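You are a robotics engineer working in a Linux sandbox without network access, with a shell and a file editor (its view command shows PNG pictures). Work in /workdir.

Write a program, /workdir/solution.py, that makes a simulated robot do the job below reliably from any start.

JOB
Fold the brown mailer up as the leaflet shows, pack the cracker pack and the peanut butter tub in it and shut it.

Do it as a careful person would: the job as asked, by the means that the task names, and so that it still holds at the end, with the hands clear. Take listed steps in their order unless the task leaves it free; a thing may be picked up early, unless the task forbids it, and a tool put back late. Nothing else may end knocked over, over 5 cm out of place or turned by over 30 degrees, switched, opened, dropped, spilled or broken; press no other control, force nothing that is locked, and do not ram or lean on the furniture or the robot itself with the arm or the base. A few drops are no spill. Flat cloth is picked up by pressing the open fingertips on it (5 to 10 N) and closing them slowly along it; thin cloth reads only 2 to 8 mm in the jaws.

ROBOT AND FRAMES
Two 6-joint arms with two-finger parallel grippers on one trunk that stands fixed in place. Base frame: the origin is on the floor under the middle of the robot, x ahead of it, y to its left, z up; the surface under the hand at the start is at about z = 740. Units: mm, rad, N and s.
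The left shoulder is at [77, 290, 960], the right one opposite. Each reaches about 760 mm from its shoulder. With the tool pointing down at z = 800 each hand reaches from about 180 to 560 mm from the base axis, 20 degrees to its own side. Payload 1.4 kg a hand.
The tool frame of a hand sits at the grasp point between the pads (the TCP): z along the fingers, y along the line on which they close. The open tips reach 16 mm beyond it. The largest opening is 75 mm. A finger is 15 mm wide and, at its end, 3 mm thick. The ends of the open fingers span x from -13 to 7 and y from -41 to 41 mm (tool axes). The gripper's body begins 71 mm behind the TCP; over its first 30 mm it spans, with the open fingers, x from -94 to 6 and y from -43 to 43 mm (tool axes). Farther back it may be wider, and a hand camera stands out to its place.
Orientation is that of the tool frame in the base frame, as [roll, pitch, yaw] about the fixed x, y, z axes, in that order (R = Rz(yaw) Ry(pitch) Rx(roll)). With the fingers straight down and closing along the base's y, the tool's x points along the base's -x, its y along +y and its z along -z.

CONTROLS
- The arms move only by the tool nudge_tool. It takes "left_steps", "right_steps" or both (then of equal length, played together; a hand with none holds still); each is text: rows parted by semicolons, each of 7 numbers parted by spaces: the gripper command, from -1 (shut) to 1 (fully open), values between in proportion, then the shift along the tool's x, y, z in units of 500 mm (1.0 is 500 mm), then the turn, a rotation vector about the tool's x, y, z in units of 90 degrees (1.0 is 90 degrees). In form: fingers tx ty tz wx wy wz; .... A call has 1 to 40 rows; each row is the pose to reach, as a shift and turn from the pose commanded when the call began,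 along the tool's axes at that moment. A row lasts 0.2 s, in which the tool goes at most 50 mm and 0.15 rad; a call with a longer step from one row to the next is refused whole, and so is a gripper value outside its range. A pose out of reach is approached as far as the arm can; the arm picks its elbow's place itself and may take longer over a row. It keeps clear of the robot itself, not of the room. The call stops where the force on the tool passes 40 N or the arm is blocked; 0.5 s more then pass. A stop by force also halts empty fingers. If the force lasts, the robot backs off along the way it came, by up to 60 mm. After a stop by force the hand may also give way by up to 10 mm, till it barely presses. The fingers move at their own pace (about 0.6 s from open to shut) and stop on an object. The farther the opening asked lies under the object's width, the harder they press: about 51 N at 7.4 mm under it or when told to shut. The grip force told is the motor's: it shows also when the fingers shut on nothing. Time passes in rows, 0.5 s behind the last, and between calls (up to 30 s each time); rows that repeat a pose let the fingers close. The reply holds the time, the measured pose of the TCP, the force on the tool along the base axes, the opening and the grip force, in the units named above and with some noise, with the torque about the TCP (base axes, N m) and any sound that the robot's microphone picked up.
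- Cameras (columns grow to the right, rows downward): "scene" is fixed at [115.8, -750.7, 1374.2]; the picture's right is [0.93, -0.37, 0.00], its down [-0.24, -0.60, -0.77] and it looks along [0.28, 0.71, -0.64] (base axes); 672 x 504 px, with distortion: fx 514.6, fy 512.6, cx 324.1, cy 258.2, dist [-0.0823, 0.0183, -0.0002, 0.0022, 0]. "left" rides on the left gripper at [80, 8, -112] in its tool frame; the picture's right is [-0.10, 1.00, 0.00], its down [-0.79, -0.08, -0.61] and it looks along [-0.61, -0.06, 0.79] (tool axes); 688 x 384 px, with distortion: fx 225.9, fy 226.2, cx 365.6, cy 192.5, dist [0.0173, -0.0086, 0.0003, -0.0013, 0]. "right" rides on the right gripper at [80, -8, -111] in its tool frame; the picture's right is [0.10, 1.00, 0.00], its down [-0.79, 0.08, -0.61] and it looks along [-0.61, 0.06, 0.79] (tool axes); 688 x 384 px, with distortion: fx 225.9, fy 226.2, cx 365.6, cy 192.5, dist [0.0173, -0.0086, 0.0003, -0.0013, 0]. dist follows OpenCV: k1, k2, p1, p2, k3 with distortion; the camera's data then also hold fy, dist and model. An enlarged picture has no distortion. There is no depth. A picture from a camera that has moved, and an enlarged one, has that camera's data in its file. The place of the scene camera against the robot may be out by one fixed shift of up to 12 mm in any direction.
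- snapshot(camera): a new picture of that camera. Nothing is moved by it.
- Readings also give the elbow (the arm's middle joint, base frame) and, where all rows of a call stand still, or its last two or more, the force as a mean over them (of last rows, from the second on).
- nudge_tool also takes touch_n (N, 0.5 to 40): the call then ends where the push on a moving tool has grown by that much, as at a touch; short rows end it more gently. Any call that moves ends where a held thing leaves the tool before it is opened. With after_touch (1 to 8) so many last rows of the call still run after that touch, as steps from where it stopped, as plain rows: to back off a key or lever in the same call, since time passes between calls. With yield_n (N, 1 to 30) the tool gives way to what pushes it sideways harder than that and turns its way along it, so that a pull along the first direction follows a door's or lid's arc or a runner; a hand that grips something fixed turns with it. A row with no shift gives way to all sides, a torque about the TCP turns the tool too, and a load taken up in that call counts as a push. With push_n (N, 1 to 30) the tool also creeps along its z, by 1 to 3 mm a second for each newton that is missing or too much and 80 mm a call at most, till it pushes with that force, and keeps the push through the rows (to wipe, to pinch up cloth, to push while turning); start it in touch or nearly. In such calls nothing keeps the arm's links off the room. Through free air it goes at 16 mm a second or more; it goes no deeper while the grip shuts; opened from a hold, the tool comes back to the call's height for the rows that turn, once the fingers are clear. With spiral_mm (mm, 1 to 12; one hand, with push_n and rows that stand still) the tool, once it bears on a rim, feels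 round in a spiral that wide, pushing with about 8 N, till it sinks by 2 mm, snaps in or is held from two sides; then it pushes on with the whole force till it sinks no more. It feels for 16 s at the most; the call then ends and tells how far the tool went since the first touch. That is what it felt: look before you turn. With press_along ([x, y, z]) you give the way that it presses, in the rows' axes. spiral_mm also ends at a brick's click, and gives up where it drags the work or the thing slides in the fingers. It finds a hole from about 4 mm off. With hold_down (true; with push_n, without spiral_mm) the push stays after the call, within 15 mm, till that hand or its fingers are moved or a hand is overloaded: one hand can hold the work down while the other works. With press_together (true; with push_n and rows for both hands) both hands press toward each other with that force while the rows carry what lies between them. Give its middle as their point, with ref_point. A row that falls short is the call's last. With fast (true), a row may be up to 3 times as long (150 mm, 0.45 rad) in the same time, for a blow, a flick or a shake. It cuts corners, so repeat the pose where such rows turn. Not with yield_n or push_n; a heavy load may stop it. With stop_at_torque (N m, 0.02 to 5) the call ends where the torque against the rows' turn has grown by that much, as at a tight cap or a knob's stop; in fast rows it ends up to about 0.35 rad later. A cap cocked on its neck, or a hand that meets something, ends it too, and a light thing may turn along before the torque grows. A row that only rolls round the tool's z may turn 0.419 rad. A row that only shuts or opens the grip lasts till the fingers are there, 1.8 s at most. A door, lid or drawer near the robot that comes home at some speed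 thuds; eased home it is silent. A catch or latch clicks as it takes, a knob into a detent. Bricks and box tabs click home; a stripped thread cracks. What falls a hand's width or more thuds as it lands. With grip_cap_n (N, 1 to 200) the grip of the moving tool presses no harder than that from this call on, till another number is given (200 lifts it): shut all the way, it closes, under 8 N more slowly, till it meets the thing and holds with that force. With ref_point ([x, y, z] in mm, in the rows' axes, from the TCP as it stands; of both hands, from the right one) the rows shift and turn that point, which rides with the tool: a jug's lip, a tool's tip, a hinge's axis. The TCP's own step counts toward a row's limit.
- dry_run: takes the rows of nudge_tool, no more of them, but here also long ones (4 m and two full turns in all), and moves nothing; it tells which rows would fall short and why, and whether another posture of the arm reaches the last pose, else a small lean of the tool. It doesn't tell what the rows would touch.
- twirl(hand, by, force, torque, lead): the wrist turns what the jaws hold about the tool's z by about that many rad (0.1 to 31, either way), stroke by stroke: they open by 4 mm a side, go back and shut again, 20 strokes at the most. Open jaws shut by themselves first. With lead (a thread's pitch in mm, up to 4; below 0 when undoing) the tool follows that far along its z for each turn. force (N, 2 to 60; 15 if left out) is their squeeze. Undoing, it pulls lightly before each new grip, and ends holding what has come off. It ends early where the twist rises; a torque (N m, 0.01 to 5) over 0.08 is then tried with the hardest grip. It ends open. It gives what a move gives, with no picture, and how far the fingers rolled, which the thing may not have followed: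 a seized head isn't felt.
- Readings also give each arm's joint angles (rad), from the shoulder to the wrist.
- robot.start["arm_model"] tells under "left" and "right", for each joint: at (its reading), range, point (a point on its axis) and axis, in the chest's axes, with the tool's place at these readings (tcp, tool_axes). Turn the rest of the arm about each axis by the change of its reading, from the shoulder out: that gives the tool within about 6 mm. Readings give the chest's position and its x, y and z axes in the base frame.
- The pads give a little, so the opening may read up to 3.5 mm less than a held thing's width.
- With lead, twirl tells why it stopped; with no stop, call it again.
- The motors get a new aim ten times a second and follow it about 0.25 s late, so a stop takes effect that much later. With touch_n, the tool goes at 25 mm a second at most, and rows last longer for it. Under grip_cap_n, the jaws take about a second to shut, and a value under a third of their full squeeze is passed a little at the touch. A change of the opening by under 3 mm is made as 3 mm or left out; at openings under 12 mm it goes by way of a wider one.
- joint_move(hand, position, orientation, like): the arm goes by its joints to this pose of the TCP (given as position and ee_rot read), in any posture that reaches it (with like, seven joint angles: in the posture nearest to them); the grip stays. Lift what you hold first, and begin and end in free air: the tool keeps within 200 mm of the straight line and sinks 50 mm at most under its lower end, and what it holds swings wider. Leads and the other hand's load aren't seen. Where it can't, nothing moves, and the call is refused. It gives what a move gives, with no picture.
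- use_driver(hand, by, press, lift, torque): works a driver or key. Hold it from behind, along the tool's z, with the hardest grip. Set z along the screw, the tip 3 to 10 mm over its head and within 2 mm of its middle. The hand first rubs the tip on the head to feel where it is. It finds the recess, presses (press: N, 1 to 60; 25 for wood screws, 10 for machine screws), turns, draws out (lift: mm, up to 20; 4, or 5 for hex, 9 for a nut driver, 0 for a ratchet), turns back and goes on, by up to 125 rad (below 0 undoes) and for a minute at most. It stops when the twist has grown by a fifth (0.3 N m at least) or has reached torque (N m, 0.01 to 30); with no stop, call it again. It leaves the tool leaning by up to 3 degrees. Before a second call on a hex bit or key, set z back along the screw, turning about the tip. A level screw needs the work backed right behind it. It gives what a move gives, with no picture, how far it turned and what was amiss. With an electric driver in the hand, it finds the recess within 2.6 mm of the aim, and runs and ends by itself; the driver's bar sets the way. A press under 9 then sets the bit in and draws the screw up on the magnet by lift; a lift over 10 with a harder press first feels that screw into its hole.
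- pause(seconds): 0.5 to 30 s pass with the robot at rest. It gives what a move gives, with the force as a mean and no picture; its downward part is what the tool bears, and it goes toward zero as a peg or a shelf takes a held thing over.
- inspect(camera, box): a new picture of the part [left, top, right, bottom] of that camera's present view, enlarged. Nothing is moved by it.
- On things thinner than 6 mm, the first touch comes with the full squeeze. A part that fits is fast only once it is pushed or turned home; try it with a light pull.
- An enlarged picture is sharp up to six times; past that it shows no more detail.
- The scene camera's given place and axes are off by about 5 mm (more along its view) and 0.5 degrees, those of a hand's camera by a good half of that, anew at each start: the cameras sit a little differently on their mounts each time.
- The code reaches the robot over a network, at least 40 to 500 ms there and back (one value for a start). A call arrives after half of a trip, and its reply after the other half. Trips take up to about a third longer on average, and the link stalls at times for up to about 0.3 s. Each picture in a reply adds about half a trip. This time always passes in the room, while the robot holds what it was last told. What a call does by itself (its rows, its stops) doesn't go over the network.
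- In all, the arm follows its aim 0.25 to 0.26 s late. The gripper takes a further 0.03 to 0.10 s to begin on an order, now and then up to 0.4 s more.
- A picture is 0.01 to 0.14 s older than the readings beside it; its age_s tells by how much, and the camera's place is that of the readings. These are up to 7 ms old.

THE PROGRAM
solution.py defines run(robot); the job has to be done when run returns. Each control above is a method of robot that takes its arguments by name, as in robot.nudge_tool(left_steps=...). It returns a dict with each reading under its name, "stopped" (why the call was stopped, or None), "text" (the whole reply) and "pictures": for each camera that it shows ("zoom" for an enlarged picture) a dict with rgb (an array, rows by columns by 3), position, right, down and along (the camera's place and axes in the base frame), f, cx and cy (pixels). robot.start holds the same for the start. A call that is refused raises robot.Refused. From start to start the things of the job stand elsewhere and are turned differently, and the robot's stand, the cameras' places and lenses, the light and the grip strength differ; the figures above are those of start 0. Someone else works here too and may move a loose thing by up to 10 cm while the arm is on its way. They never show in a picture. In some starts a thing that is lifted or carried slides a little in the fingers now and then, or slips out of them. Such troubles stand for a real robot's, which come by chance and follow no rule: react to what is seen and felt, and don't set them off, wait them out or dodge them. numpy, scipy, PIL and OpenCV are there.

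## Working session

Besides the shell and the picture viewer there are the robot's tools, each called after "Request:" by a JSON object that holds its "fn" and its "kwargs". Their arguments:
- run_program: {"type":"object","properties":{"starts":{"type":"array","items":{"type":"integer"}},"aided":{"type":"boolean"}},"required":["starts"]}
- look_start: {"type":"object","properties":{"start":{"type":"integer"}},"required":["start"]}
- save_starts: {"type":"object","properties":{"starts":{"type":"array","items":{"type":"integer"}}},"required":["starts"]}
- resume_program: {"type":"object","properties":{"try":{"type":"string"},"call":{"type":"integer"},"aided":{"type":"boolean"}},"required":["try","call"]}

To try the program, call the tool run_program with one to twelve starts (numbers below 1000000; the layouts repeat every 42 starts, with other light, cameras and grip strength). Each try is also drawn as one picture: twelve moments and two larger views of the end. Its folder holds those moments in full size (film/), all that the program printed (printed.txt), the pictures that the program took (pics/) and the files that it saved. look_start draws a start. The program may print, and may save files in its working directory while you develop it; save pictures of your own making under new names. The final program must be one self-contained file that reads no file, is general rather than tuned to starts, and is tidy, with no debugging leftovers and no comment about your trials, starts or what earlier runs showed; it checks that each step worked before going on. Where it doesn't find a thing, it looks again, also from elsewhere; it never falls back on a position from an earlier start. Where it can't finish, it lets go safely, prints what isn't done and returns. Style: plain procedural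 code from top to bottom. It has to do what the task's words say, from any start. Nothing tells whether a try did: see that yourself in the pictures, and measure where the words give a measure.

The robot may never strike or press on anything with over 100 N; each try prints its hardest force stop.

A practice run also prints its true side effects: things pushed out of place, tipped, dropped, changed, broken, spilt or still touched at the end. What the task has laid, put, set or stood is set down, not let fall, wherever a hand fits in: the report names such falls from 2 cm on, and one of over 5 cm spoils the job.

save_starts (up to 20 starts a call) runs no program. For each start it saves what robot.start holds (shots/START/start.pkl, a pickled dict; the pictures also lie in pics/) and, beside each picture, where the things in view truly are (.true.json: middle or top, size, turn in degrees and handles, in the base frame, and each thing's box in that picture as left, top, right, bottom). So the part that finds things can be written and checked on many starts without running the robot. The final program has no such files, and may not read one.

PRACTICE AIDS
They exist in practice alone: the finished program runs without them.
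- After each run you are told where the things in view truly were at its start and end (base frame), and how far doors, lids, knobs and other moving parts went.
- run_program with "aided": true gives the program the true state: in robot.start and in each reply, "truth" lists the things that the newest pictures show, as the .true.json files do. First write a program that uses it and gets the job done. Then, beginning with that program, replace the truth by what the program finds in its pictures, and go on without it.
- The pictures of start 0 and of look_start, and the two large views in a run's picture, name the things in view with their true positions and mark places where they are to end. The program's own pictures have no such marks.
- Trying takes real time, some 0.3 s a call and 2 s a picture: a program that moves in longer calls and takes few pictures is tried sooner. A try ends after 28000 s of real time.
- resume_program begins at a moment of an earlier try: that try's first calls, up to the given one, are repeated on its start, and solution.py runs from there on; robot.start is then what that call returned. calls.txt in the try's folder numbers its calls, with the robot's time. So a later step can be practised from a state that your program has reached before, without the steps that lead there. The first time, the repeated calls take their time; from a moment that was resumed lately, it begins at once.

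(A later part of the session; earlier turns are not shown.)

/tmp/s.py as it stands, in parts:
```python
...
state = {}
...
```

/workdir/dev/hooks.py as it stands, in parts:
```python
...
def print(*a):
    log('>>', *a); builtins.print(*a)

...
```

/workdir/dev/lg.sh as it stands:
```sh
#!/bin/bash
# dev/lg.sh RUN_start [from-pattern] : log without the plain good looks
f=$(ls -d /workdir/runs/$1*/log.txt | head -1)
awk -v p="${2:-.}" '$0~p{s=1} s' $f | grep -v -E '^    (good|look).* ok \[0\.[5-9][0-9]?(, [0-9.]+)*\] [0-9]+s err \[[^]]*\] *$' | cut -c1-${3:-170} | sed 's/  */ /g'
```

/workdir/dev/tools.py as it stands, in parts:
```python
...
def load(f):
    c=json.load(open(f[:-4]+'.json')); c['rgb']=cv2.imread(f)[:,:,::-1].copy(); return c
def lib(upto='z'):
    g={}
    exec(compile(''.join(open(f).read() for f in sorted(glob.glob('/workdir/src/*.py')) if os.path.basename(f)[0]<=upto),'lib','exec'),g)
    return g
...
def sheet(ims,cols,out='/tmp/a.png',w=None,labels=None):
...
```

```bash
cd /workdir; cat src/c_vision.py; sed -n 1,141p src/b_model.py
```

```text
# ---------------------------------------------------------------- pictures

def given_pose(picture):
    axes = np.array([picture['right'], picture['down'], picture['along']]).T
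    return pose(picture['position'], Rotation.from_matrix(axes).as_matrix())


def prepare(picture):
    """A picture without distortion, with its camera pose, log colours and the slopes of brightness and hue."""
    K = np.array([[picture['f'], 0, picture['cx']], [0, picture.get('fy', picture['f']), picture['cy']], [0, 0, 1.0]])
    rgb = np.ascontiguousarray(picture['rgb'])
    if picture.get('dist') is not None:
        rgb = cv2.undistort(rgb, K, np.array(picture['dist'], float))
    log = np.log(cv2.GaussianBlur(rgb.astype(np.float32), (0, 0), 0.8) + 6)
    hue = log[..., 0] - log[..., 2]
    hidden = cv2.dilate(np.uint8(rgb.max(2) == 0), np.ones((5, 5)))
    layers = [log.mean(2), cv2.GaussianBlur(hue, (0, 0), 0.8)]
    slopes = [cv2.Sobel(a, cv2.CV_32F, dx, 1 - dx, scale=1 / 8) for a in layers for dx in (1, 0)]
    return {'rgb': rgb, 'K': K, 'pose': given_pose(picture), 'log': log, 'hue': hue,
            'hidden': hidden.astype(np.float32), 'slopes': np.dstack(slopes)}


def hide(view, parts, margin):
    """Marks the pixels covered by convex pieces, given in the camera's frame, as hidden."""
    mask = np.zeros(view['hidden'].shape, np.uint8)
    for corners in parts:
        if corners[:, 2].min() > 8:
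            cv2.fillConvexPoly(mask, cv2.convexHull(np.int32(np.clip(pixels(view, corners), -9000, 9000))), 1)
    view['hidden'] = np.maximum(view['hidden'], cv2.dilate(mask, np.ones((2 * margin + 1,) * 2)))


def pixels(view, points):
    """Pixels of points given in the camera's frame."""
    p = points @ view['K'].T
    return p[..., :2] / np.maximum(p[..., 2:], 1.0)


def sample(image, where, outside=0.0):
    where = np.asarray(where, np.float32)
    grid = where if where.ndim == 3 else where[:, None]
    values = cv2.remap(image, grid, None, cv2.INTER_LINEAR, borderValue=(outside,) * 4)
    return values if where.ndim == 3 else values[:, 0]


def edge_strength(view, where, normal):
    """From 0 to 1: how clearly the picture has an edge across normal at these pixels."""
    g = sample(view['slopes'], where)
    nx, ny = normal[:, :1], normal[:, 1:]
    across = np.hypot((g[..., 0] * nx + g[..., 1] * ny) / 0.05, (g[..., 2] * nx + g[..., 3] * ny) / 0.025)
    along = np.hypot((g[..., 0] * ny - g[..., 1] * nx) / 0.05, (g[..., 2] * ny - g[..., 3] * nx) / 0.025)
    clear = np.maximum(across - 1.5 * along, 0) ** 2
    return clear / (1 + clear) * (1 - sample(view['hidden'], where, 1.0))


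def place_edges(view, edges, mailer, folds):
    """Edge points in the mailer's and the camera's frame, their pixels, and their normals in the picture."""
    panel, points, tangents = edges
    poses = panel_poses(folds)
    stack = np.array([poses[n] for n in NAMES])[panel]
    inside = np.einsum('nij,nj->ni', stack[:, :3, :3], points) + stack[:, :3, 3]
    seen = carry(mailer, inside)
    where = pixels(view, seen)
    along = pixels(view, seen + np.einsum('nij,nj->ni', stack[:, :3, :3], tangents) @ mailer[:3, :3].T) - where
    scale = np.maximum(np.linalg.norm(along, axis=1), 1e-9)
    return inside, seen, where, along[:, ::-1] * (1, -1) / scale[:, None], np.minimum(scale, 1.5), poses


def edges_in_view(view, mailer, folds, only=NAMES):
    edges = visible_edges(inverse(mailer)[:3, 3], folds, only)
    seen, where = place_edges(view, edges, mailer, folds)[1:3]
    keep = (seen[:, 2] > 20) & (sample(view['hidden'], where, 1.0) < 0.5)
    return [a[keep] for a in edges]


def edge_support(view, mailer, folds, only=NAMES, slack=1.5):
    """Edge strength met by each visible rim point, the weight of each and its pixel."""
    edges = edges_in_view(view, mailer, folds, only)
    if not len(edges[0]):
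        return np.zeros(0), np.zeros(0), np.zeros((0, 2))
    where, normal, scale = place_edges(view, edges, mailer, folds)[2:5]
    offsets = np.linspace(-slack, slack, 5)[None, :, None]
    return edge_strength(view, where[:, None] + offsets * normal[:, None], normal).max(1), scale, where


def fit_mailer(view, mailer, folds, free, prior, start, only=NAMES):
    """Draws the mailer's rims onto the picture's edges.

    mailer is its expected pose in the camera's frame, free the creases that may change, prior the information
    matrix of the shift, turn and crease angles (degrees). Gives the pose, the folds and the picture's information.
    """
    x = np.array(start, float)
    moved = np.array([[hangs_on(n, crease) for crease in free] for n in NAMES], float).reshape(len(NAMES), -1)
    information = np.zeros_like(prior)

    def current():
        return mailer @ untwist(x), {**folds, **{n: folds.get(n, 0.0) + d for n, d in zip(free, x[6:])}}

    for width in (5, 3, 2, 1.3, 1):
        edges = edges_in_view(view, *current(), only)
        if len(edges[0]) < 20:
            break
        offsets = np.arange(-3 * width - 1, 3 * width + 1.01, max(0.5, width / 6))
        for _ in range(3):
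            T, now = current()
            inside, seen, where, normal, scale, poses = place_edges(view, edges, T, now)
            strength = edge_strength(view, where[:, None] + offsets[None, :, None] * normal[:, None], normal)
            bell = np.exp(-0.5 * (offsets / width) ** 2)
            belief = strength ** 2 * bell
            total = belief.sum(1) + 1e-9
            shift = belief @ offsets / total
            weight = scale * total / (total + 0.03 * bell.sum()) / (4 * (1 + 0.25 * width ** 2))
            slope = normal * np.diag(view['K'])[:2] / seen[:, 2:]
            slope = np.c_[slope, -(slope * seen[:, :2]).sum(1) / seen[:, 2]] @ T[:3, :3]
            columns = [slope, np.cross(inside, slope)]
            for j, name in enumerate(free):
                axis = poses[name][:3, :3] @ np.r_[PANELS[name][2], 0.0]
                arm = inside - carry(poses[name], np.r_[PANELS[name][1], CARD / 2])
                columns.append((np.radians(np.cross(axis, arm) * slope).sum(1) * moved[edges[0], j])[:, None])
            J = np.hstack(columns)
            information = J.T @ (J * weight[:, None])
            x += 1.3 * np.linalg.solve(information + prior, J.T @ (weight * shift) - prior @ x)
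    return *current(), information


def edge_maps(view, blur):
    """Blurred edge strength for eight directions, stacked one under the other."""
    if ('maps', blur) not in view:
        g, maps = view['slopes'], []
        for a in np.arange(8) * np.pi / 8:
            nx, ny = np.float32([np.cos(a), np.sin(a)])
            across = np.hypot((g[..., 0] * nx + g[..., 1] * ny) / 0.05, (g[..., 2] * nx + g[..., 3] * ny) / 0.025)
            along = np.hypot((g[..., 0] * ny - g[..., 1] * nx) / 0.05, (g[..., 2] * ny - g[..., 3] * nx) / 0.025)
            clear = np.maximum(across - 1.5 * along, 0) ** 2
            strength = (clear / (1 + clear)) ** 2 * (1 - view['hidden'])
            near = cv2.GaussianBlur(cv2.dilate(strength, np.ones((3, 3))), (0, 0), blur)
            maps.append(near - cv2.GaussianBlur(near, (0, 0), 4 * blur))
        view['maps', blur] = maps
    return view['maps', blur]


def rate_poses(view, mailer, folds, changes, blur, only=NAMES):
    """How well the rims meet edges for each change of the mailer's pose (in the mailer's frame)."""
    edges = [a[::2] for a in visible_edges(inverse(mailer)[:3, 3], folds, only)]
    inside, _, _, normal, scale, _ = place_edges(view, edges, mailer, folds)
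    direction = np.int32(np.round(np.arctan2(normal[:, 1], normal[:, 0]) * 8 / np.pi)) % 8
    poses, score = mailer @ np.asarray(changes), np.zeros(len(changes))
    for k, image in enumerate(edge_maps(view, blur)):
        points = inside[direction == k]
        if len(points):
            seen = points @ poses[:, :3, :3].transpose(0, 2, 1) + poses[:, None, :3, 3]
            score += sample(image, pixels(view, seen)) @ scale[direction == k]
    return score


def best_few(scores, places, count, distance):
    chosen = []
    for k in np.argsort(-scores):
        if all(np.linalg.norm(places[k] - places[j]) > distance for j in chosen):
            chosen.append(k)
            if len(chosen) == count:
                break
    return chosen


# ---------------------------------------------------------------- the mailer
# Mailer frame: origin under the middle of the floor panel, u towards the lid, v to the left, z up.

CARD = 3.0


def both_halves(half):
    return half + [(u, -v) for u, v in half[::-1]]


def make_panels():
    """name: (parent, point on the crease, its axis, outline in the flat blank)."""
    notch = [(-134.5 + 10.5 * np.cos(a), 10.5 * np.sin(a)) for a in np.radians([15, 45, 70, 90])]
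    corner = [(304.7 + 20 * np.sin(a), 72 + 20 * np.cos(a)) for a in np.radians([0, 30, 60, 90])]
    panels = {
        'floor': (None, (0, 0), (0, 0), both_halves([(-66.5, 108.3), (66.5, 108.3)])),
        'front': ('floor', (-66.5, 0), (0, 1), both_halves(notch + [(-134.5, 105), (-66.5, 105)])),
        'back': ('floor', (66.5, 0), (0, -1), both_halves([(66.5, 105), (135.5, 105)])),
        'lid': ('back', (135.5, 0), (0, -1), both_halves([(135.5, 97), (264, 97)])),
        'flap': ('lid', (264, 0), (0, -1), both_halves([(264, 92)] + corner))}
    ear = [(68.5, 105), (68.5, 162.5), (72.5, 166.5), (117, 166.5), (129.5, 141), (132, 105)]
    inner = [(62.5, 184.1), (60.5, 250), (48, 250), (45.5, 253), (24.5, 253), (22, 250)]
    wing = [(136.5, 97), (138, 106), (143, 117), (152, 128), (165, 139), (178, 148), (191, 156), (235, 156), (256, 97)]
    for hand, s in SIDE.items():
        for name, parent, v, outline in (
                ('front ear', 'front', 105, [(-u, v) for u, v in ear]),
                ('back ear', 'back', 105, ear),
                ('outer', 'floor', 108.3, [(-67.3, 108.3), (-67.3, 177.3), (67.3, 177.3), (67.3, 108.3)]),
                ('top', hand + ' outer', 177.3, [(-62.5, 177.3), (-62.5, 184.1), (62.5, 184.1), (62.5, 177.3)]),
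                ('inner', hand + ' top', 184.1, inner + [(-u, v) for u, v in inner[::-1]]),
                ('wing', 'lid', 97, wing)):
            panels[hand + ' ' + name] = (parent, (0, s * v), (s, 0), [(a, s * b) for a, b in outline])
    return panels


PANELS = make_panels()
NAMES = list(PANELS)
SLOTS = [[(a * 21, b * 99), (a * 49, b * 99), (a * 49, b * 103.5), (a * 21, b * 103.5)] for a in (1, -1) for b in (1, -1)]


def panel_poses(folds):
    """Where each panel is in the mailer frame, for crease angles in degrees."""
    poses = {'floor': np.eye(4)}
    for name in NAMES[1:]:
        parent, point, axis, _ = PANELS[name]
        R, p = spin(np.radians(folds.get(name, 0.0)) * np.r_[axis, 0.0]), np.r_[point, CARD / 2]
        poses[name] = poses[parent] @ pose(p - R @ p, R)
    return poses


def make_rim(spacing=5.0):
    """Points along all panel rims: panel, place, outward normal, and the crease it lies on (0: a cut edge)."""
    rows = []
    for k, name in enumerate(NAMES):
        creases = [(j, PANELS[n]) for j, n in enumerate(NAMES) if j and name in (n, PANELS[n][0])]
        for loop, sign in [(PANELS[name][3], 1)] + [(slot, -1) for slot in SLOTS if k == 0]:
            loop = np.array(loop, float)
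            sign *= np.sign(cv2.contourArea(loop.astype(np.float32), oriented=True))
            for a, b in zip(loop, np.roll(loop, -1, 0)):
                length = np.linalg.norm(b - a)
                count = int(round(length / (spacing if len(loop) > 4 or length > 30 else spacing / 2)))
                normal = sign * np.array([b[1] - a[1], a[0] - b[0]]) / length
                for p in a + np.outer((np.arange(count) + 0.5) / max(count, 1), b - a):
                    on = [j for j, (_, point, axis, _) in creases
                          if abs((p - point) @ normal) < 0.2 and abs(normal @ axis) < 0.01]
                    rows.append(np.r_[k, p, normal, on[0] if on else 0])
    rows = np.array(rows)
    zeros = np.zeros((len(rows), 1))
    return rows[:, 0].astype(int), np.c_[rows[:, 1:3], zeros], np.c_[rows[:, 3:5], zeros], rows[:, 5].astype(int)


def make_sheet():
    """Map of the flat blank, 2 cells a millimetre, holding each panel's number plus one."""
    sheet = np.zeros((1100, 1100), np.uint8)
    for k, name in enumerate(NAMES):
        cv2.fillPoly(sheet, [np.int32((np.array(PANELS[name][3]) + (160, 275)) * 32)], k + 1, shift=4)
    return sheet


RIM_PANEL, RIM_POINT, RIM_NORMAL, RIM_CREASE = make_rim()
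SHEET = make_sheet()


def hangs_on(name, crease):
    return name is not None and (name == crease or hangs_on(PANELS[name][0], crease))


def first_hit(eye, points, poses, skip=None):
    """For rays from eye through points: the share of the way at which card is met, and which panel (-1: none)."""
    nearest, panel = np.full(len(points), np.inf), np.full(len(points), -1)
    for k, name in enumerate(NAMES):
        back = inverse(poses[name])
        e, ray = carry(back, eye), (points - eye) @ back[:3, :3].T
        for level in (0.3, CARD - 0.3):
            t = (level - e[2]) / np.where(np.abs(ray[:, 2]) < 1e-6, 1e-6, ray[:, 2])
            cell = np.clip((e[:2] + t[:, None] * ray[:, :2] + (160, 275)) * 2 + 0.5, 0, 1099).astype(int)
            hit = (SHEET[cell[:, 1], cell[:, 0]] == k + 1) & (t > 0) & (t < nearest)
            if skip is not None:
                hit &= skip != k
            nearest[hit], panel[hit] = t[hit], k
    return nearest, panel


def visible_edges(eye, folds, only):
    """The rim points of the panels named that show as edges from eye: panel, and place and direction in the blank."""
    poses = panel_poses(folds)
    stack = np.array([poses[n] for n in NAMES])
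    local_eye = np.array([carry(inverse(T), eye) for T in stack])[RIM_PANEL]
    side_seen = ((local_eye - RIM_POINT) * RIM_NORMAL).sum(1) > 0
    bent = np.array([True] + [abs(folds.get(n, 0.0)) > 40 for n in NAMES[1:]])[RIM_CREASE]
    wanted = bent & np.isin(NAMES, only)[RIM_PANEL]
    chosen, points = [], []
    for level, face_seen in ((CARD, local_eye[:, 2] > CARD), (0.0, local_eye[:, 2] < 0)):
        index = np.nonzero((face_seen | side_seen) & wanted & ((RIM_CREASE == 0) | (level == 0)))[0]
        chosen.append(index)
        points.append(RIM_POINT[index] + (0, 0, level))
    chosen, points = np.concatenate(chosen), np.vstack(points)
    panel = RIM_PANEL[chosen]
    placed = np.einsum('nij,nj->ni', stack[panel, :3, :3], points) + stack[panel, :3, 3]
    share = first_hit(eye, placed, poses, skip=panel)[0]
    free = (1 - share) * np.linalg.norm(placed - eye, axis=1) < 1.0
    return panel[free], points[free], np.cross((0, 0, 1), RIM_NORMAL[chosen[free]])


# ---------------------------------------------------------------- the hand

def hand_parts(opening):
    """Corners of the convex pieces of a hand, in its tool frame."""
    def block(x, y, z):
        return [(a, b, c) for a in x for b in y for c in z]

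    parts = [block((-94, 7), (-46, 46), (-72, -101)), block((-80, -8), (-35, 35), (-101, -260)),
             block((-10, 105), (-25, 25), (-135, -100))]
    for s in (1, -1):
        def layer(x, thickness, z):
            return block(x, (s * opening / 2, s * (opening / 2 + thickness)), (z,))
        neck, root = layer((-22, 6), 7, -17), layer((-62, 7), 21, -52)
        parts += [layer((-8, 3), 3, 16) + neck, neck + root, root + layer((-94, 7), 23, -64) + layer((-94, 7), 23, -73)]
    return [np.array(part, float) for part in parts]
```

```bash
cd /workdir; python3 - <<'E'
import cv2, numpy as np
ims=[cv2.resize(cv2.imread(p),None,fx=1.5,fy=1.5,interpolation=cv2.INTER_CUBIC)[:, 100:900] for p in ('runs/109_start71/fit_327.jpg','runs/109_start70/fit_346.jpg')]
cv2.imwrite('/tmp/a.png',np.hstack(ims))
E
cat dev/relook.py
```

```text
"""python3 dev/relook.py 'glob of look_*.pkl' [ranges] : redoes saved looks with the present src"""
import sys; sys.path.insert(0,'/workdir/dev')
from tools import *
import time
g=lib('z'); state=g['state']
ABBR={n:(n[0].upper() if n!='flap' else 'T') if ' ' not in n else ''.join(w[0] for w in n.split()) for n in g['NAMES'][1:]}
def relook(f,ranges0=None,edit=None):
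    calls,ranges,who=pickle.load(open(f,'rb')); d=os.path.dirname(f)
    V=[pickle.load(open('%s/view_%03d.pkl'%(d,c),'rb')) for c in calls]
    state.clear(); state.update(V[0][0]); state.setdefault('latched',set())
    if edit: edit(state)
    pics=iter(V); views=[]
    def take(camera):
        views.append(g['open_view'](next(pics)[4],camera)); return views[-1]
    g['take_view']=take; ranges=ranges0 or ranges
    t0=time.process_time(); ok=g['look'](ranges,[v[1] for v in V]); truth=V[-1][2]
    tf={n:truth[n]['now'] for n in g['NAMES'][1:] if n in truth}; m=truth.get('brown mailer')
    tp=np.array([m['centre'][0],m['centre'][1],(m['yaw']+270)%360-180]) if m else np.zeros(3)
    bad=any(abs(state['folds'].get(n,0)-tf.get(n,0))>5 for n in ranges or {})
    return bad,'%s %s %s %.0fs err %s %s'%(f[5:],who[:30],ok,time.process_time()-t0,g['mailer_place']()-tp,' '.join('%s=%.0f(%.0f)%s'%(ABBR[n],state['folds'].get(n,0),tf.get(n,np.nan),'!!' if abs(state['folds'].get(n,0)-tf.get(n,0))>5 else '') for n in ranges or {})),views
if __name__=='__main__':
    n=0
    for f in sorted(sum((glob.glob(p) for p in sys.argv[1].split()),[])):
        if not pickle.load(open(f,'rb'))[1]: continue
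        bad,line,_=relook(f,eval(sys.argv[2]) if len(sys.argv)>2 and sys.argv[2] else None); n+=1
        if bad or len(sys.argv)>3: print(line,flush=True)
    print(n,'looks')
```

View /tmp/a.png

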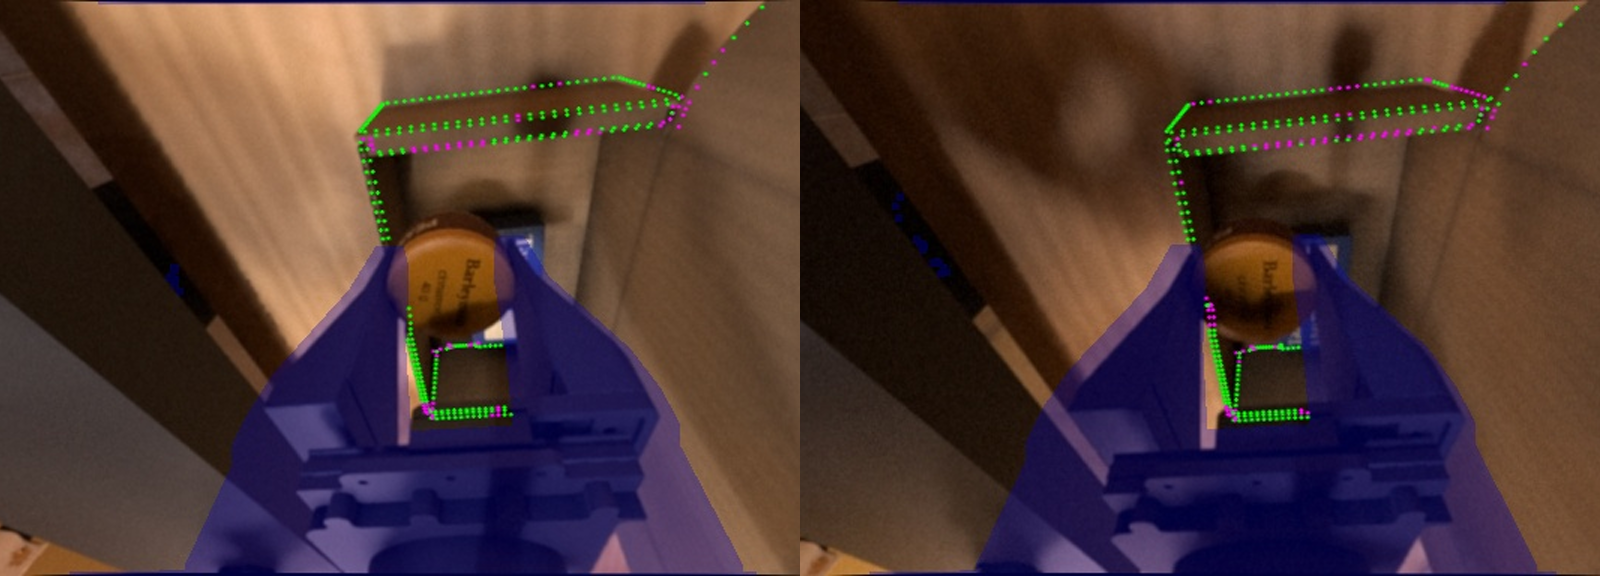

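```bash
cd /workdir; cat dev/tools.py; cat dev/t_goods.py
```

```text
import sys,json,pickle,glob,os
import numpy as np,cv2
np.set_printoptions(precision=1,suppress=True,linewidth=220)
def load(f):
    c=json.load(open(f[:-4]+'.json')); c['rgb']=cv2.imread(f)[:,:,::-1].copy(); return c
def lib(upto='z'):
    g={}
    exec(compile(''.join(open(f).read() for f in sorted(glob.glob('/workdir/src/*.py')) if os.path.basename(f)[0]<=upto),'lib','exec'),g)
    return g
def overlay(g,view,T,folds,scale=1,color=None):
    im=cv2.resize(view['rgb'],None,fx=scale,fy=scale,interpolation=cv2.INTER_CUBIC)
    hid=cv2.resize(view['hidden'],None,fx=scale,fy=scale,interpolation=cv2.INTER_NEAREST)>.5; im[hid]=im[hid]*.7+np.array([0,0,60])
    e=g['edges_in_view'](view,T,folds)
    if len(e[0]):
        w=g['place_edges'](view,e,T,folds)[2]
        s=g['edge_support'](view,T,folds)[0]
        for p,q in zip((w+.5)*scale-.5,s): cv2.circle(im,(int(p[0]*16),int(p[1]*16)),14,color or ((0,255,0) if q>.4 else (255,0,255)),-1,cv2.LINE_AA,4)
    return im
def sheet(ims,cols,out='/tmp/a.png',w=None,labels=None):
    if w: ims=[cv2.resize(i,(w,int(i.shape[0]*w/i.shape[1])),interpolation=cv2.INTER_AREA) for i in ims]
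    H=max(i.shape[0] for i in ims);W=max(i.shape[1] for i in ims)
    M=np.zeros((H*((len(ims)+cols-1)//cols),W*cols,3),np.uint8)
    for k,i in enumerate(ims):
        i=np.ascontiguousarray(i)
        if labels: cv2.putText(i,str(labels[k]),(4,16),0,.5,(0,255,255),1,cv2.LINE_AA)
        M[H*(k//cols):H*(k//cols)+i.shape[0],W*(k%cols):W*(k%cols)+i.shape[1]]=i
    cv2.imwrite(out,M[:,:,::-1])
def truebox(g,things):
    t={x['name']:x for x in things}
    m=t['brown mailer']; c=np.array(m['centre'][:2]); yaw=m['yaw']+90
    return g['pose']([c[0],c[1],740],g['turn']('z',yaw))
import sys; sys.path.insert(0,'/workdir/dev')
from tools import *
g=lib('z'); globals().update({k:v for k,v in g.items() if not k.startswith('__')})
import time
class R: pass
for s in range(20):
    r=R(); r.start=pickle.load(open('shots/%d/start.pkl'%s,'rb')); begin(r)
    T={}
    for f in glob.glob('shots/%d/pics/*.true.json'%s):
        t=json.load(open(f)); t=t['things'] if isinstance(t,dict) else t
        for x in t: T[x['name']]=x
    line='%2d'%s
    for name in GOODS:
        for cam in ('left','right','scene'):
            v=open_view(r.start['pictures'][cam],cam); t0=time.time(); p=spot_good(v,name)
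            tr=np.r_[T[name]['centre'][:2],T[name]['yaw']]
            line+=' | %s '%cam[0]+('   -  %4.1f     '%min(99,state['misfit']) if p is None else '%4.0f%4.0f%4.0f %.1f'%(*(p-tr)[:2],((p-tr)[2]+90)%180-90 if name==PACK else 0,state['misfit']))
    print(line)
```

```bash
cd /workdir; cat > dev/regood.py <<'E'
"""python3 dev/regood.py files... : redraws saved good fits"""
import sys; sys.path.insert(0,'/workdir/dev')
from tools import *
g=lib('z'); state=g['state']
def regood(f):
    call,name,near,radius,base=pickle.load(open(f,'rb'))
    V=pickle.load(open('%s/view_%03d.pkl'%(os.path.dirname(f),call),'rb'))
    state.clear(); state.update(V[0]); view=g['open_view'](V[4],V[1]); fits=[]
    fit=g['fit_good']
    def spy(view,name,contour,base):
        r=fit(view,name,contour,base); fits.append((contour,*r)); return r
    g['fit_good']=spy; p=g['spot_good'](view,name,near,radius,base); g['fit_good']=fit
    return view,name,base,p,fits,V[2]
if __name__=='__main__':
    ims=[]
    for f in sys.argv[1:]:
        view,name,base,p,fits,truth=regood(f); S=4
        im=cv2.resize(view['rgb'],None,fx=S,fy=S,interpolation=cv2.INTER_CUBIC); im=np.uint8(np.clip(im*1.6,0,255))
        hid=cv2.resize(view['hidden'],None,fx=S,fy=S,interpolation=cv2.INTER_NEAREST)>.5; im[hid]=im[hid]*.8+np.array([0,0,40])
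        print(f,[(np.round(q,1) if q is not None else None,round(m,2)) for c,q,m in fits])
        for k,(c,q,m) in enumerate(fits): cv2.polylines(im,[np.int32((c+.5)*S)],True,[(255,0,0),(0,255,255),(255,0,255)][k%3],1)
        back=g['inverse'](g['camera_pose'](view))
        for z in g['GOODS'][name]['coloured']:
            P=g['footprint'](name,p); w=g['pixels'](view,g['carry'](back,np.c_[P,np.full(len(P),base+z)]))
            cv2.polylines(im,[np.int32((w+.5)*S)],True,(0,255,0),1)
        c=np.int32(w.mean(0)*S); x0=np.clip(c[0]-300,0,im.shape[1]-600); y0=np.clip(c[1]-300,0,im.shape[0]-600); ims.append(im[y0:y0+600,x0:x0+600])
    sheet(ims,min(3,len(ims)),w=500)
E
python3 dev/regood.py runs/109_start71/good_{318,328,335}.pkl runs/109_start70/good_{337,347,354}.pkl
```

```text
runs/109_start71/good_318.pkl [(array([438.8, 369.9,   7.5]), np.float64(0.93)), (array([440.8, 370.4,   7.5]), np.float64(1.33))]
runs/109_start71/good_328.pkl [(array([345.8,  56.9,   0. ]), np.float64(13.3)), (array([351.9,  66.8,  -0. ]), np.float64(1.04)), (array([352.3,  60.6,  -7.5]), np.float64(0.97))]
runs/109_start71/good_335.pkl [(array([303.6, -25.4,  -0. ]), np.float64(33.06)), (array([386. ,  71. ,   7.5]), np.float64(2.34)), (array([388.2,  68. ,   7.5]), np.float64(1.81))]Traceback (most recent call last):
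  File "/workdir/dev/regood.py", line 17, in <module>
    view,name,base,p,fits,truth=regood(f); S=4
                                ~~~~~~^^^
  File "/workdir/dev/regood.py", line 6, in regood
    call,name,near,radius,base=pickle.load(open(f,'rb'))
                                           ~~~~^^^^^^^^
FileNotFoundError: [Errno 2] No such file or directory: 'runs/109_start70/good_337.pkl'
```

View /tmp/a.png

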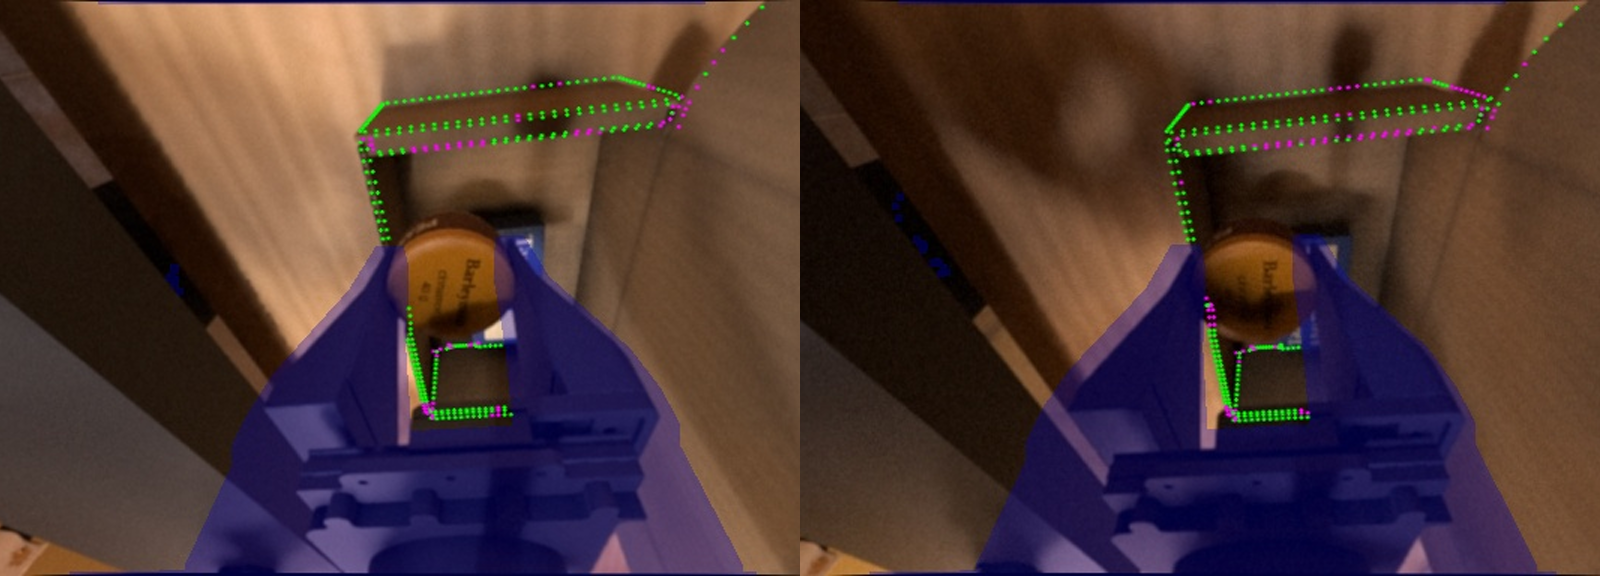

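```bash
cd /workdir; python3 dev/regood.py runs/109_start71/good_{318,328,335}.pkl runs/109_start70/good_{347,354}.pkl runs/093_start52/good_351.pkl
```

```text
runs/109_start71/good_318.pkl [(array([438.8, 369.9,   7.5]), np.float64(0.93)), (array([440.8, 370.4,   7.5]), np.float64(1.33))]
runs/109_start71/good_328.pkl [(array([345.8,  56.9,   0. ]), np.float64(13.3)), (array([351.9,  66.8,  -0. ]), np.float64(1.04)), (array([352.3,  60.6,  -7.5]), np.float64(0.97))]
runs/109_start71/good_335.pkl [(array([303.6, -25.4,  -0. ]), np.float64(33.06)), (array([386. ,  71. ,   7.5]), np.float64(2.34)), (array([388.2,  68. ,   7.5]), np.float64(1.81))]
runs/109_start70/good_347.pkl [(array([347.6,  59.1,   0. ]), np.float64(11.09)), (array([355.6,  67.2,   0. ]), np.float64(0.8)), (array([356. ,  60.9,   7.5]), np.float64(1.27))]
runs/109_start70/good_354.pkl [(array([314.5,   3.5,   0. ]), np.float64(25.94)), (array([388.3,  67.7, -44.9]), np.float64(0.99)), (array([389.8,  65.7,   7.5]), np.float64(1.58)), (array([390.6,  67.2,   7.5]), np.float64(1.64))]
runs/093_start52/good_351.pkl [(array([340.9,  57.7,   0. ]), np.float64(11.85)), (array([351.1,  59.4,  -0. ]), np.float64(3.85)), (array([353.1,  58.3,   7.5]), np.float64(0.94))]
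```

View /tmp/a.png

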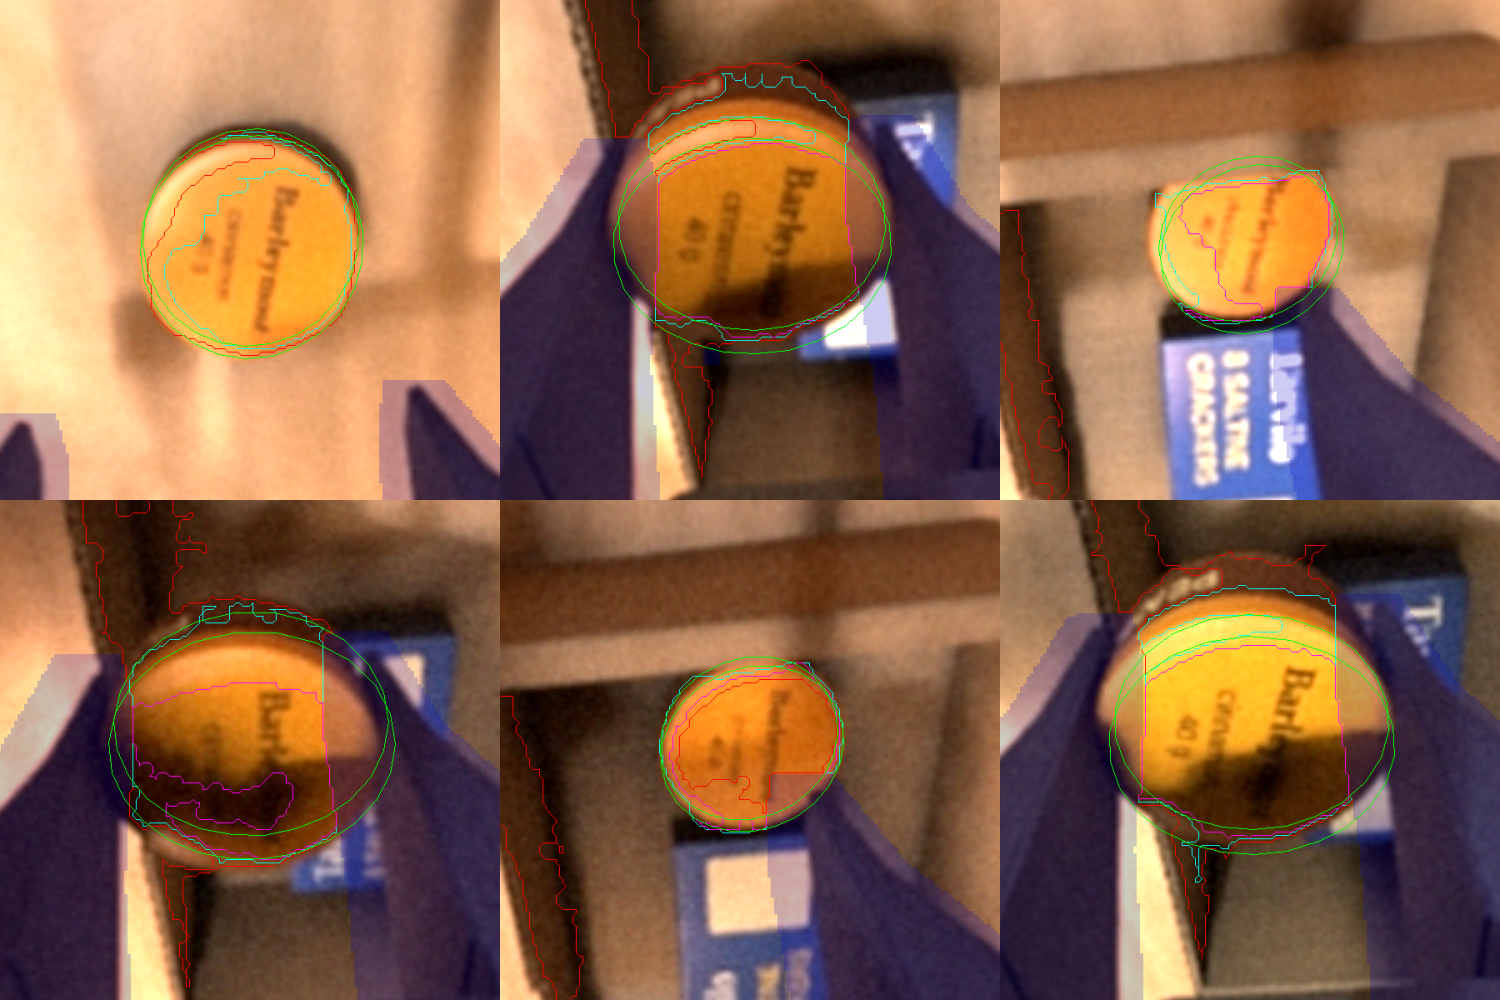

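```bash
cd /workdir; dev/lg.sh 109_start68 "press_top right" 200 | head -24; dev/lg.sh 098_start133 "press_top left" 200 | head -20;  dev/lg.sh 093_start61 "press_top left" 200 | head -12; python3 - <<'E'
import sys; sys.path.insert(0,'/workdir/dev')
from tools import *
ims=[cv2.imread(p)[:,:,::-1] for p in ('runs/093_start61/fit_310.jpg','runs/098_start133/fit_297.jpg','runs/098_start130/fit_282.jpg','runs/109_start68/fit_308.jpg')]
sheet([np.uint8(np.clip(i*1.3,0,255)) for i in ims],2)
E
```

```text
== press_top right t=663 c295 box [386 -5 -6] F=90 B=89 lfe=90 lbe=90 lo=90 lt=85 li=95 rfe=90 rbe=90 ro=90 rt=90 ri=89
 look c298 lr ok [0.73] 0s err [1.4 9.5 1.5] rt=86(90) ri=94(89)
== measure t=664 c298 box [386 -5 -6] F=90 B=89 lfe=90 lbe=90 lo=90 lt=85 li=95 rfe=90 rbe=90 ro=90 rt=90 ri=89
 good c301 cracke pick_up<pack_good [12.1 9. 1.1] true [ 365. -403. 749. -3.]
 pick_up cracker pack c306 box [386 -5 -6] 
 look c308 r ok [0.61] 0s err [1.3 9.7 1.6] rt=86(90) ri=94(89)
 good c309 cracke lay_in_tray<pack_good [ 2.1 -1.1 0.7] true [351. -28. 831. 84.]
 put_down cracker pack -> False c312 box [386 -5 -6] 
 lay_in_tray cracker pack -> False c313 box [386 -5 -6] 
 put_down cracker pack -> True c318 box [386 -5 -6] 
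 set_aside cracker pack c318 box [386 -5 -6] 
 good c320 cracke find_good<pack_good [11.9 10.6 2.6] true [ 408. -405. 749. 88.]
 good c323 cracke pick_up<pack_good [12.6 7.5 2.6] true [ 408. -405. 749. 88.]
 pick_up cracker pack c328 box [386 -5 -6] 
 look c330 r ok [0.56, 0.57, 0.57] 1s err [ 2.6 10.5 1.4] rt=86(90) ri=94(89)
 good c331 cracke lay_in_tray<pack_good [2. 8.5 0.7] true [350. -24. 847. 84.]
 put_down cracker pack -> True c335 box [385 -5 -6] 
 lay_in_tray cracker pack -> True c336 box [385 -5 -6] 
 good c338 cracke spot_in_tray<pack_good [4.3 9.8 0.4] true [387. -32. 752. 84.]
== pack_good cracker pack t=737 c339 box [385 -5 -6] F=90 B=89 lfe=90 lbe=90 lo=90 lt=85 li=95 rfe=90 rbe=90 ro=90 rt=90 ri=89
 good c342 peanut pick_up<pack_good [-5.1 12.4 0. ] true [425. 354. 752. -62.]
 pick_up peanut butter tub c347 box [385 -5 -6] 
 look c349 l ok [0.71] 0s err [ 2.7 11.1 1.6] L=4(-1) rt=86(90) ri=94(89)
 good c350 peanut lay_in_tray<pack_good [0.7 9.2 0. ] true [357. 53. 851. -67.]
== press_top left t=663 c277 box [386 9 -5] F=90 B=90 lfe=90 lbe=90 lo=90 lt=90 li=90 rfe=90 rbe=90 ro=90 rt=83 ri=97
== press_top right t=679 c284 box [386 9 -5] F=90 B=90 lfe=90 lbe=90 lo=90 lt=90 li=90 rfe=90 rbe=90 ro=90 rt=91 ri=88
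 look c287 lr ok [0.73] 0s err [-4.9 -0.3 0.1] rt=86(91) ri=94(88)!! li=94(90)
== measure t=680 c287 box [386 9 -5] F=90 B=90 lfe=90 lbe=90 lo=90 lt=90 li=90 rfe=90 rbe=90 ro=90 rt=91 ri=88
 good c290 cracke pick_up<pack_good [-2.5 0.3 0. ] true [ 423. -394. 749. 89.]
 pick_up cracker pack c295 box [386 9 -5] 
 look c297 r ok [0.55, 0.59] 1s err [-13.7 12. 0.4] rt=86(91) ri=94(88)!! li=94(90)
 good c298 cracke lay_in_tray<pack_good [-1.6 3.2 -0.1] true [347. -12. 848. 84.]
 put_down cracker pack -> True c302 box [375 10 -5] 
 lay_in_tray cracker pack -> True c303 box [375 10 -5] 
 good c305 cracke spot_in_tray<pack_good [-1.5 2.4 0.1] true [374. -10. 752. 85.]
== pack_good cracker pack t=716 c306 box [375 10 -5] F=89 B=90 lfe=90 lbe=90 lo=90 lt=89 li=90 rfe=90 rbe=90 ro=90 rt=91 ri=89
 good c309 peanut pick_up<pack_good [-4.6 0.1 0. ] true [ 392. 415. 752. -124.]
 pick_up peanut butter tub c314 box [375 10 -5] 
 look c316 l ok [0.54, 0.76] 1s err [-6.1 -0.6 0.1] rt=86(91) ri=94(89)
 good c317 peanut lay_in_tray<pack_good [-4.2 -1.8 0. ] true [ 347. 78. 850. -158.]
 put_down peanut butter tub -> True c321 box [375 10 -5] 
 lay_in_tray peanut butter tub -> True c322 box [375 10 -5] 
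 good c324 peanut spot_in_tray<pack_good [-1.2 -0.8 0. ] true [ 381. 71. 755. -160.]
== pack_good peanut butter tub t=749 c325 box [375 10 -5] F=89 B=90 lfe=90 lbe=90 lo=90 lt=89 li=90 rfe=90 rbe=90 ro=90 rt=91 ri=89
== press_top left t=658 c291 box [389 13 -6] F=90 B=89 lfe=90 lbe=90 lo=90 lt=84 li=95 rfe=90 rbe=90 ro=90 rt=80 ri=99
== press_top right t=672 c297 box [389 13 -6] F=90 B=89 lfe=90 lbe=90 lo=90 lt=84 li=95 rfe=90 rbe=90 ro=90 rt=87 ri=93
== measure t=673 c300 box [389 13 -6] F=90 B=89 lfe=90 lbe=90 lo=90 lt=84 li=95 rfe=90 rbe=90 ro=90 rt=87 ri=93
 good c303 cracke pick_up<pack_good [3.6 2.2 3.2] true [ 423. -391. 749. 88.]
 pick_up cracker pack c308 box [389 13 -6] 
 good c311 cracke lay_in_tray<pack_good [-3.3 -0. 1.5] true [348. -8. 847. 83.]
 put_down cracker pack -> True c315 box [379 14 -6] 
 lay_in_tray cracker pack -> True c316 box [379 14 -6] 
 good c318 cracke spot_in_tray<pack_good [-3.6 -0.2 2. ] true [379. -5. 752. 83.]
== pack_good cracker pack t=706 c319 box [379 14 -6] F=89 B=89 lfe=90 lbe=90 lo=90 lt=84 li=95 rfe=90 rbe=90 ro=90 rt=86 ri=93
 good c322 peanut pick_up<pack_good [-11.3 0.1 0. ] true [ 380. 394. 752. -118.]
 pick_up peanut butter tub c327 box [379 14 -6] 
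```

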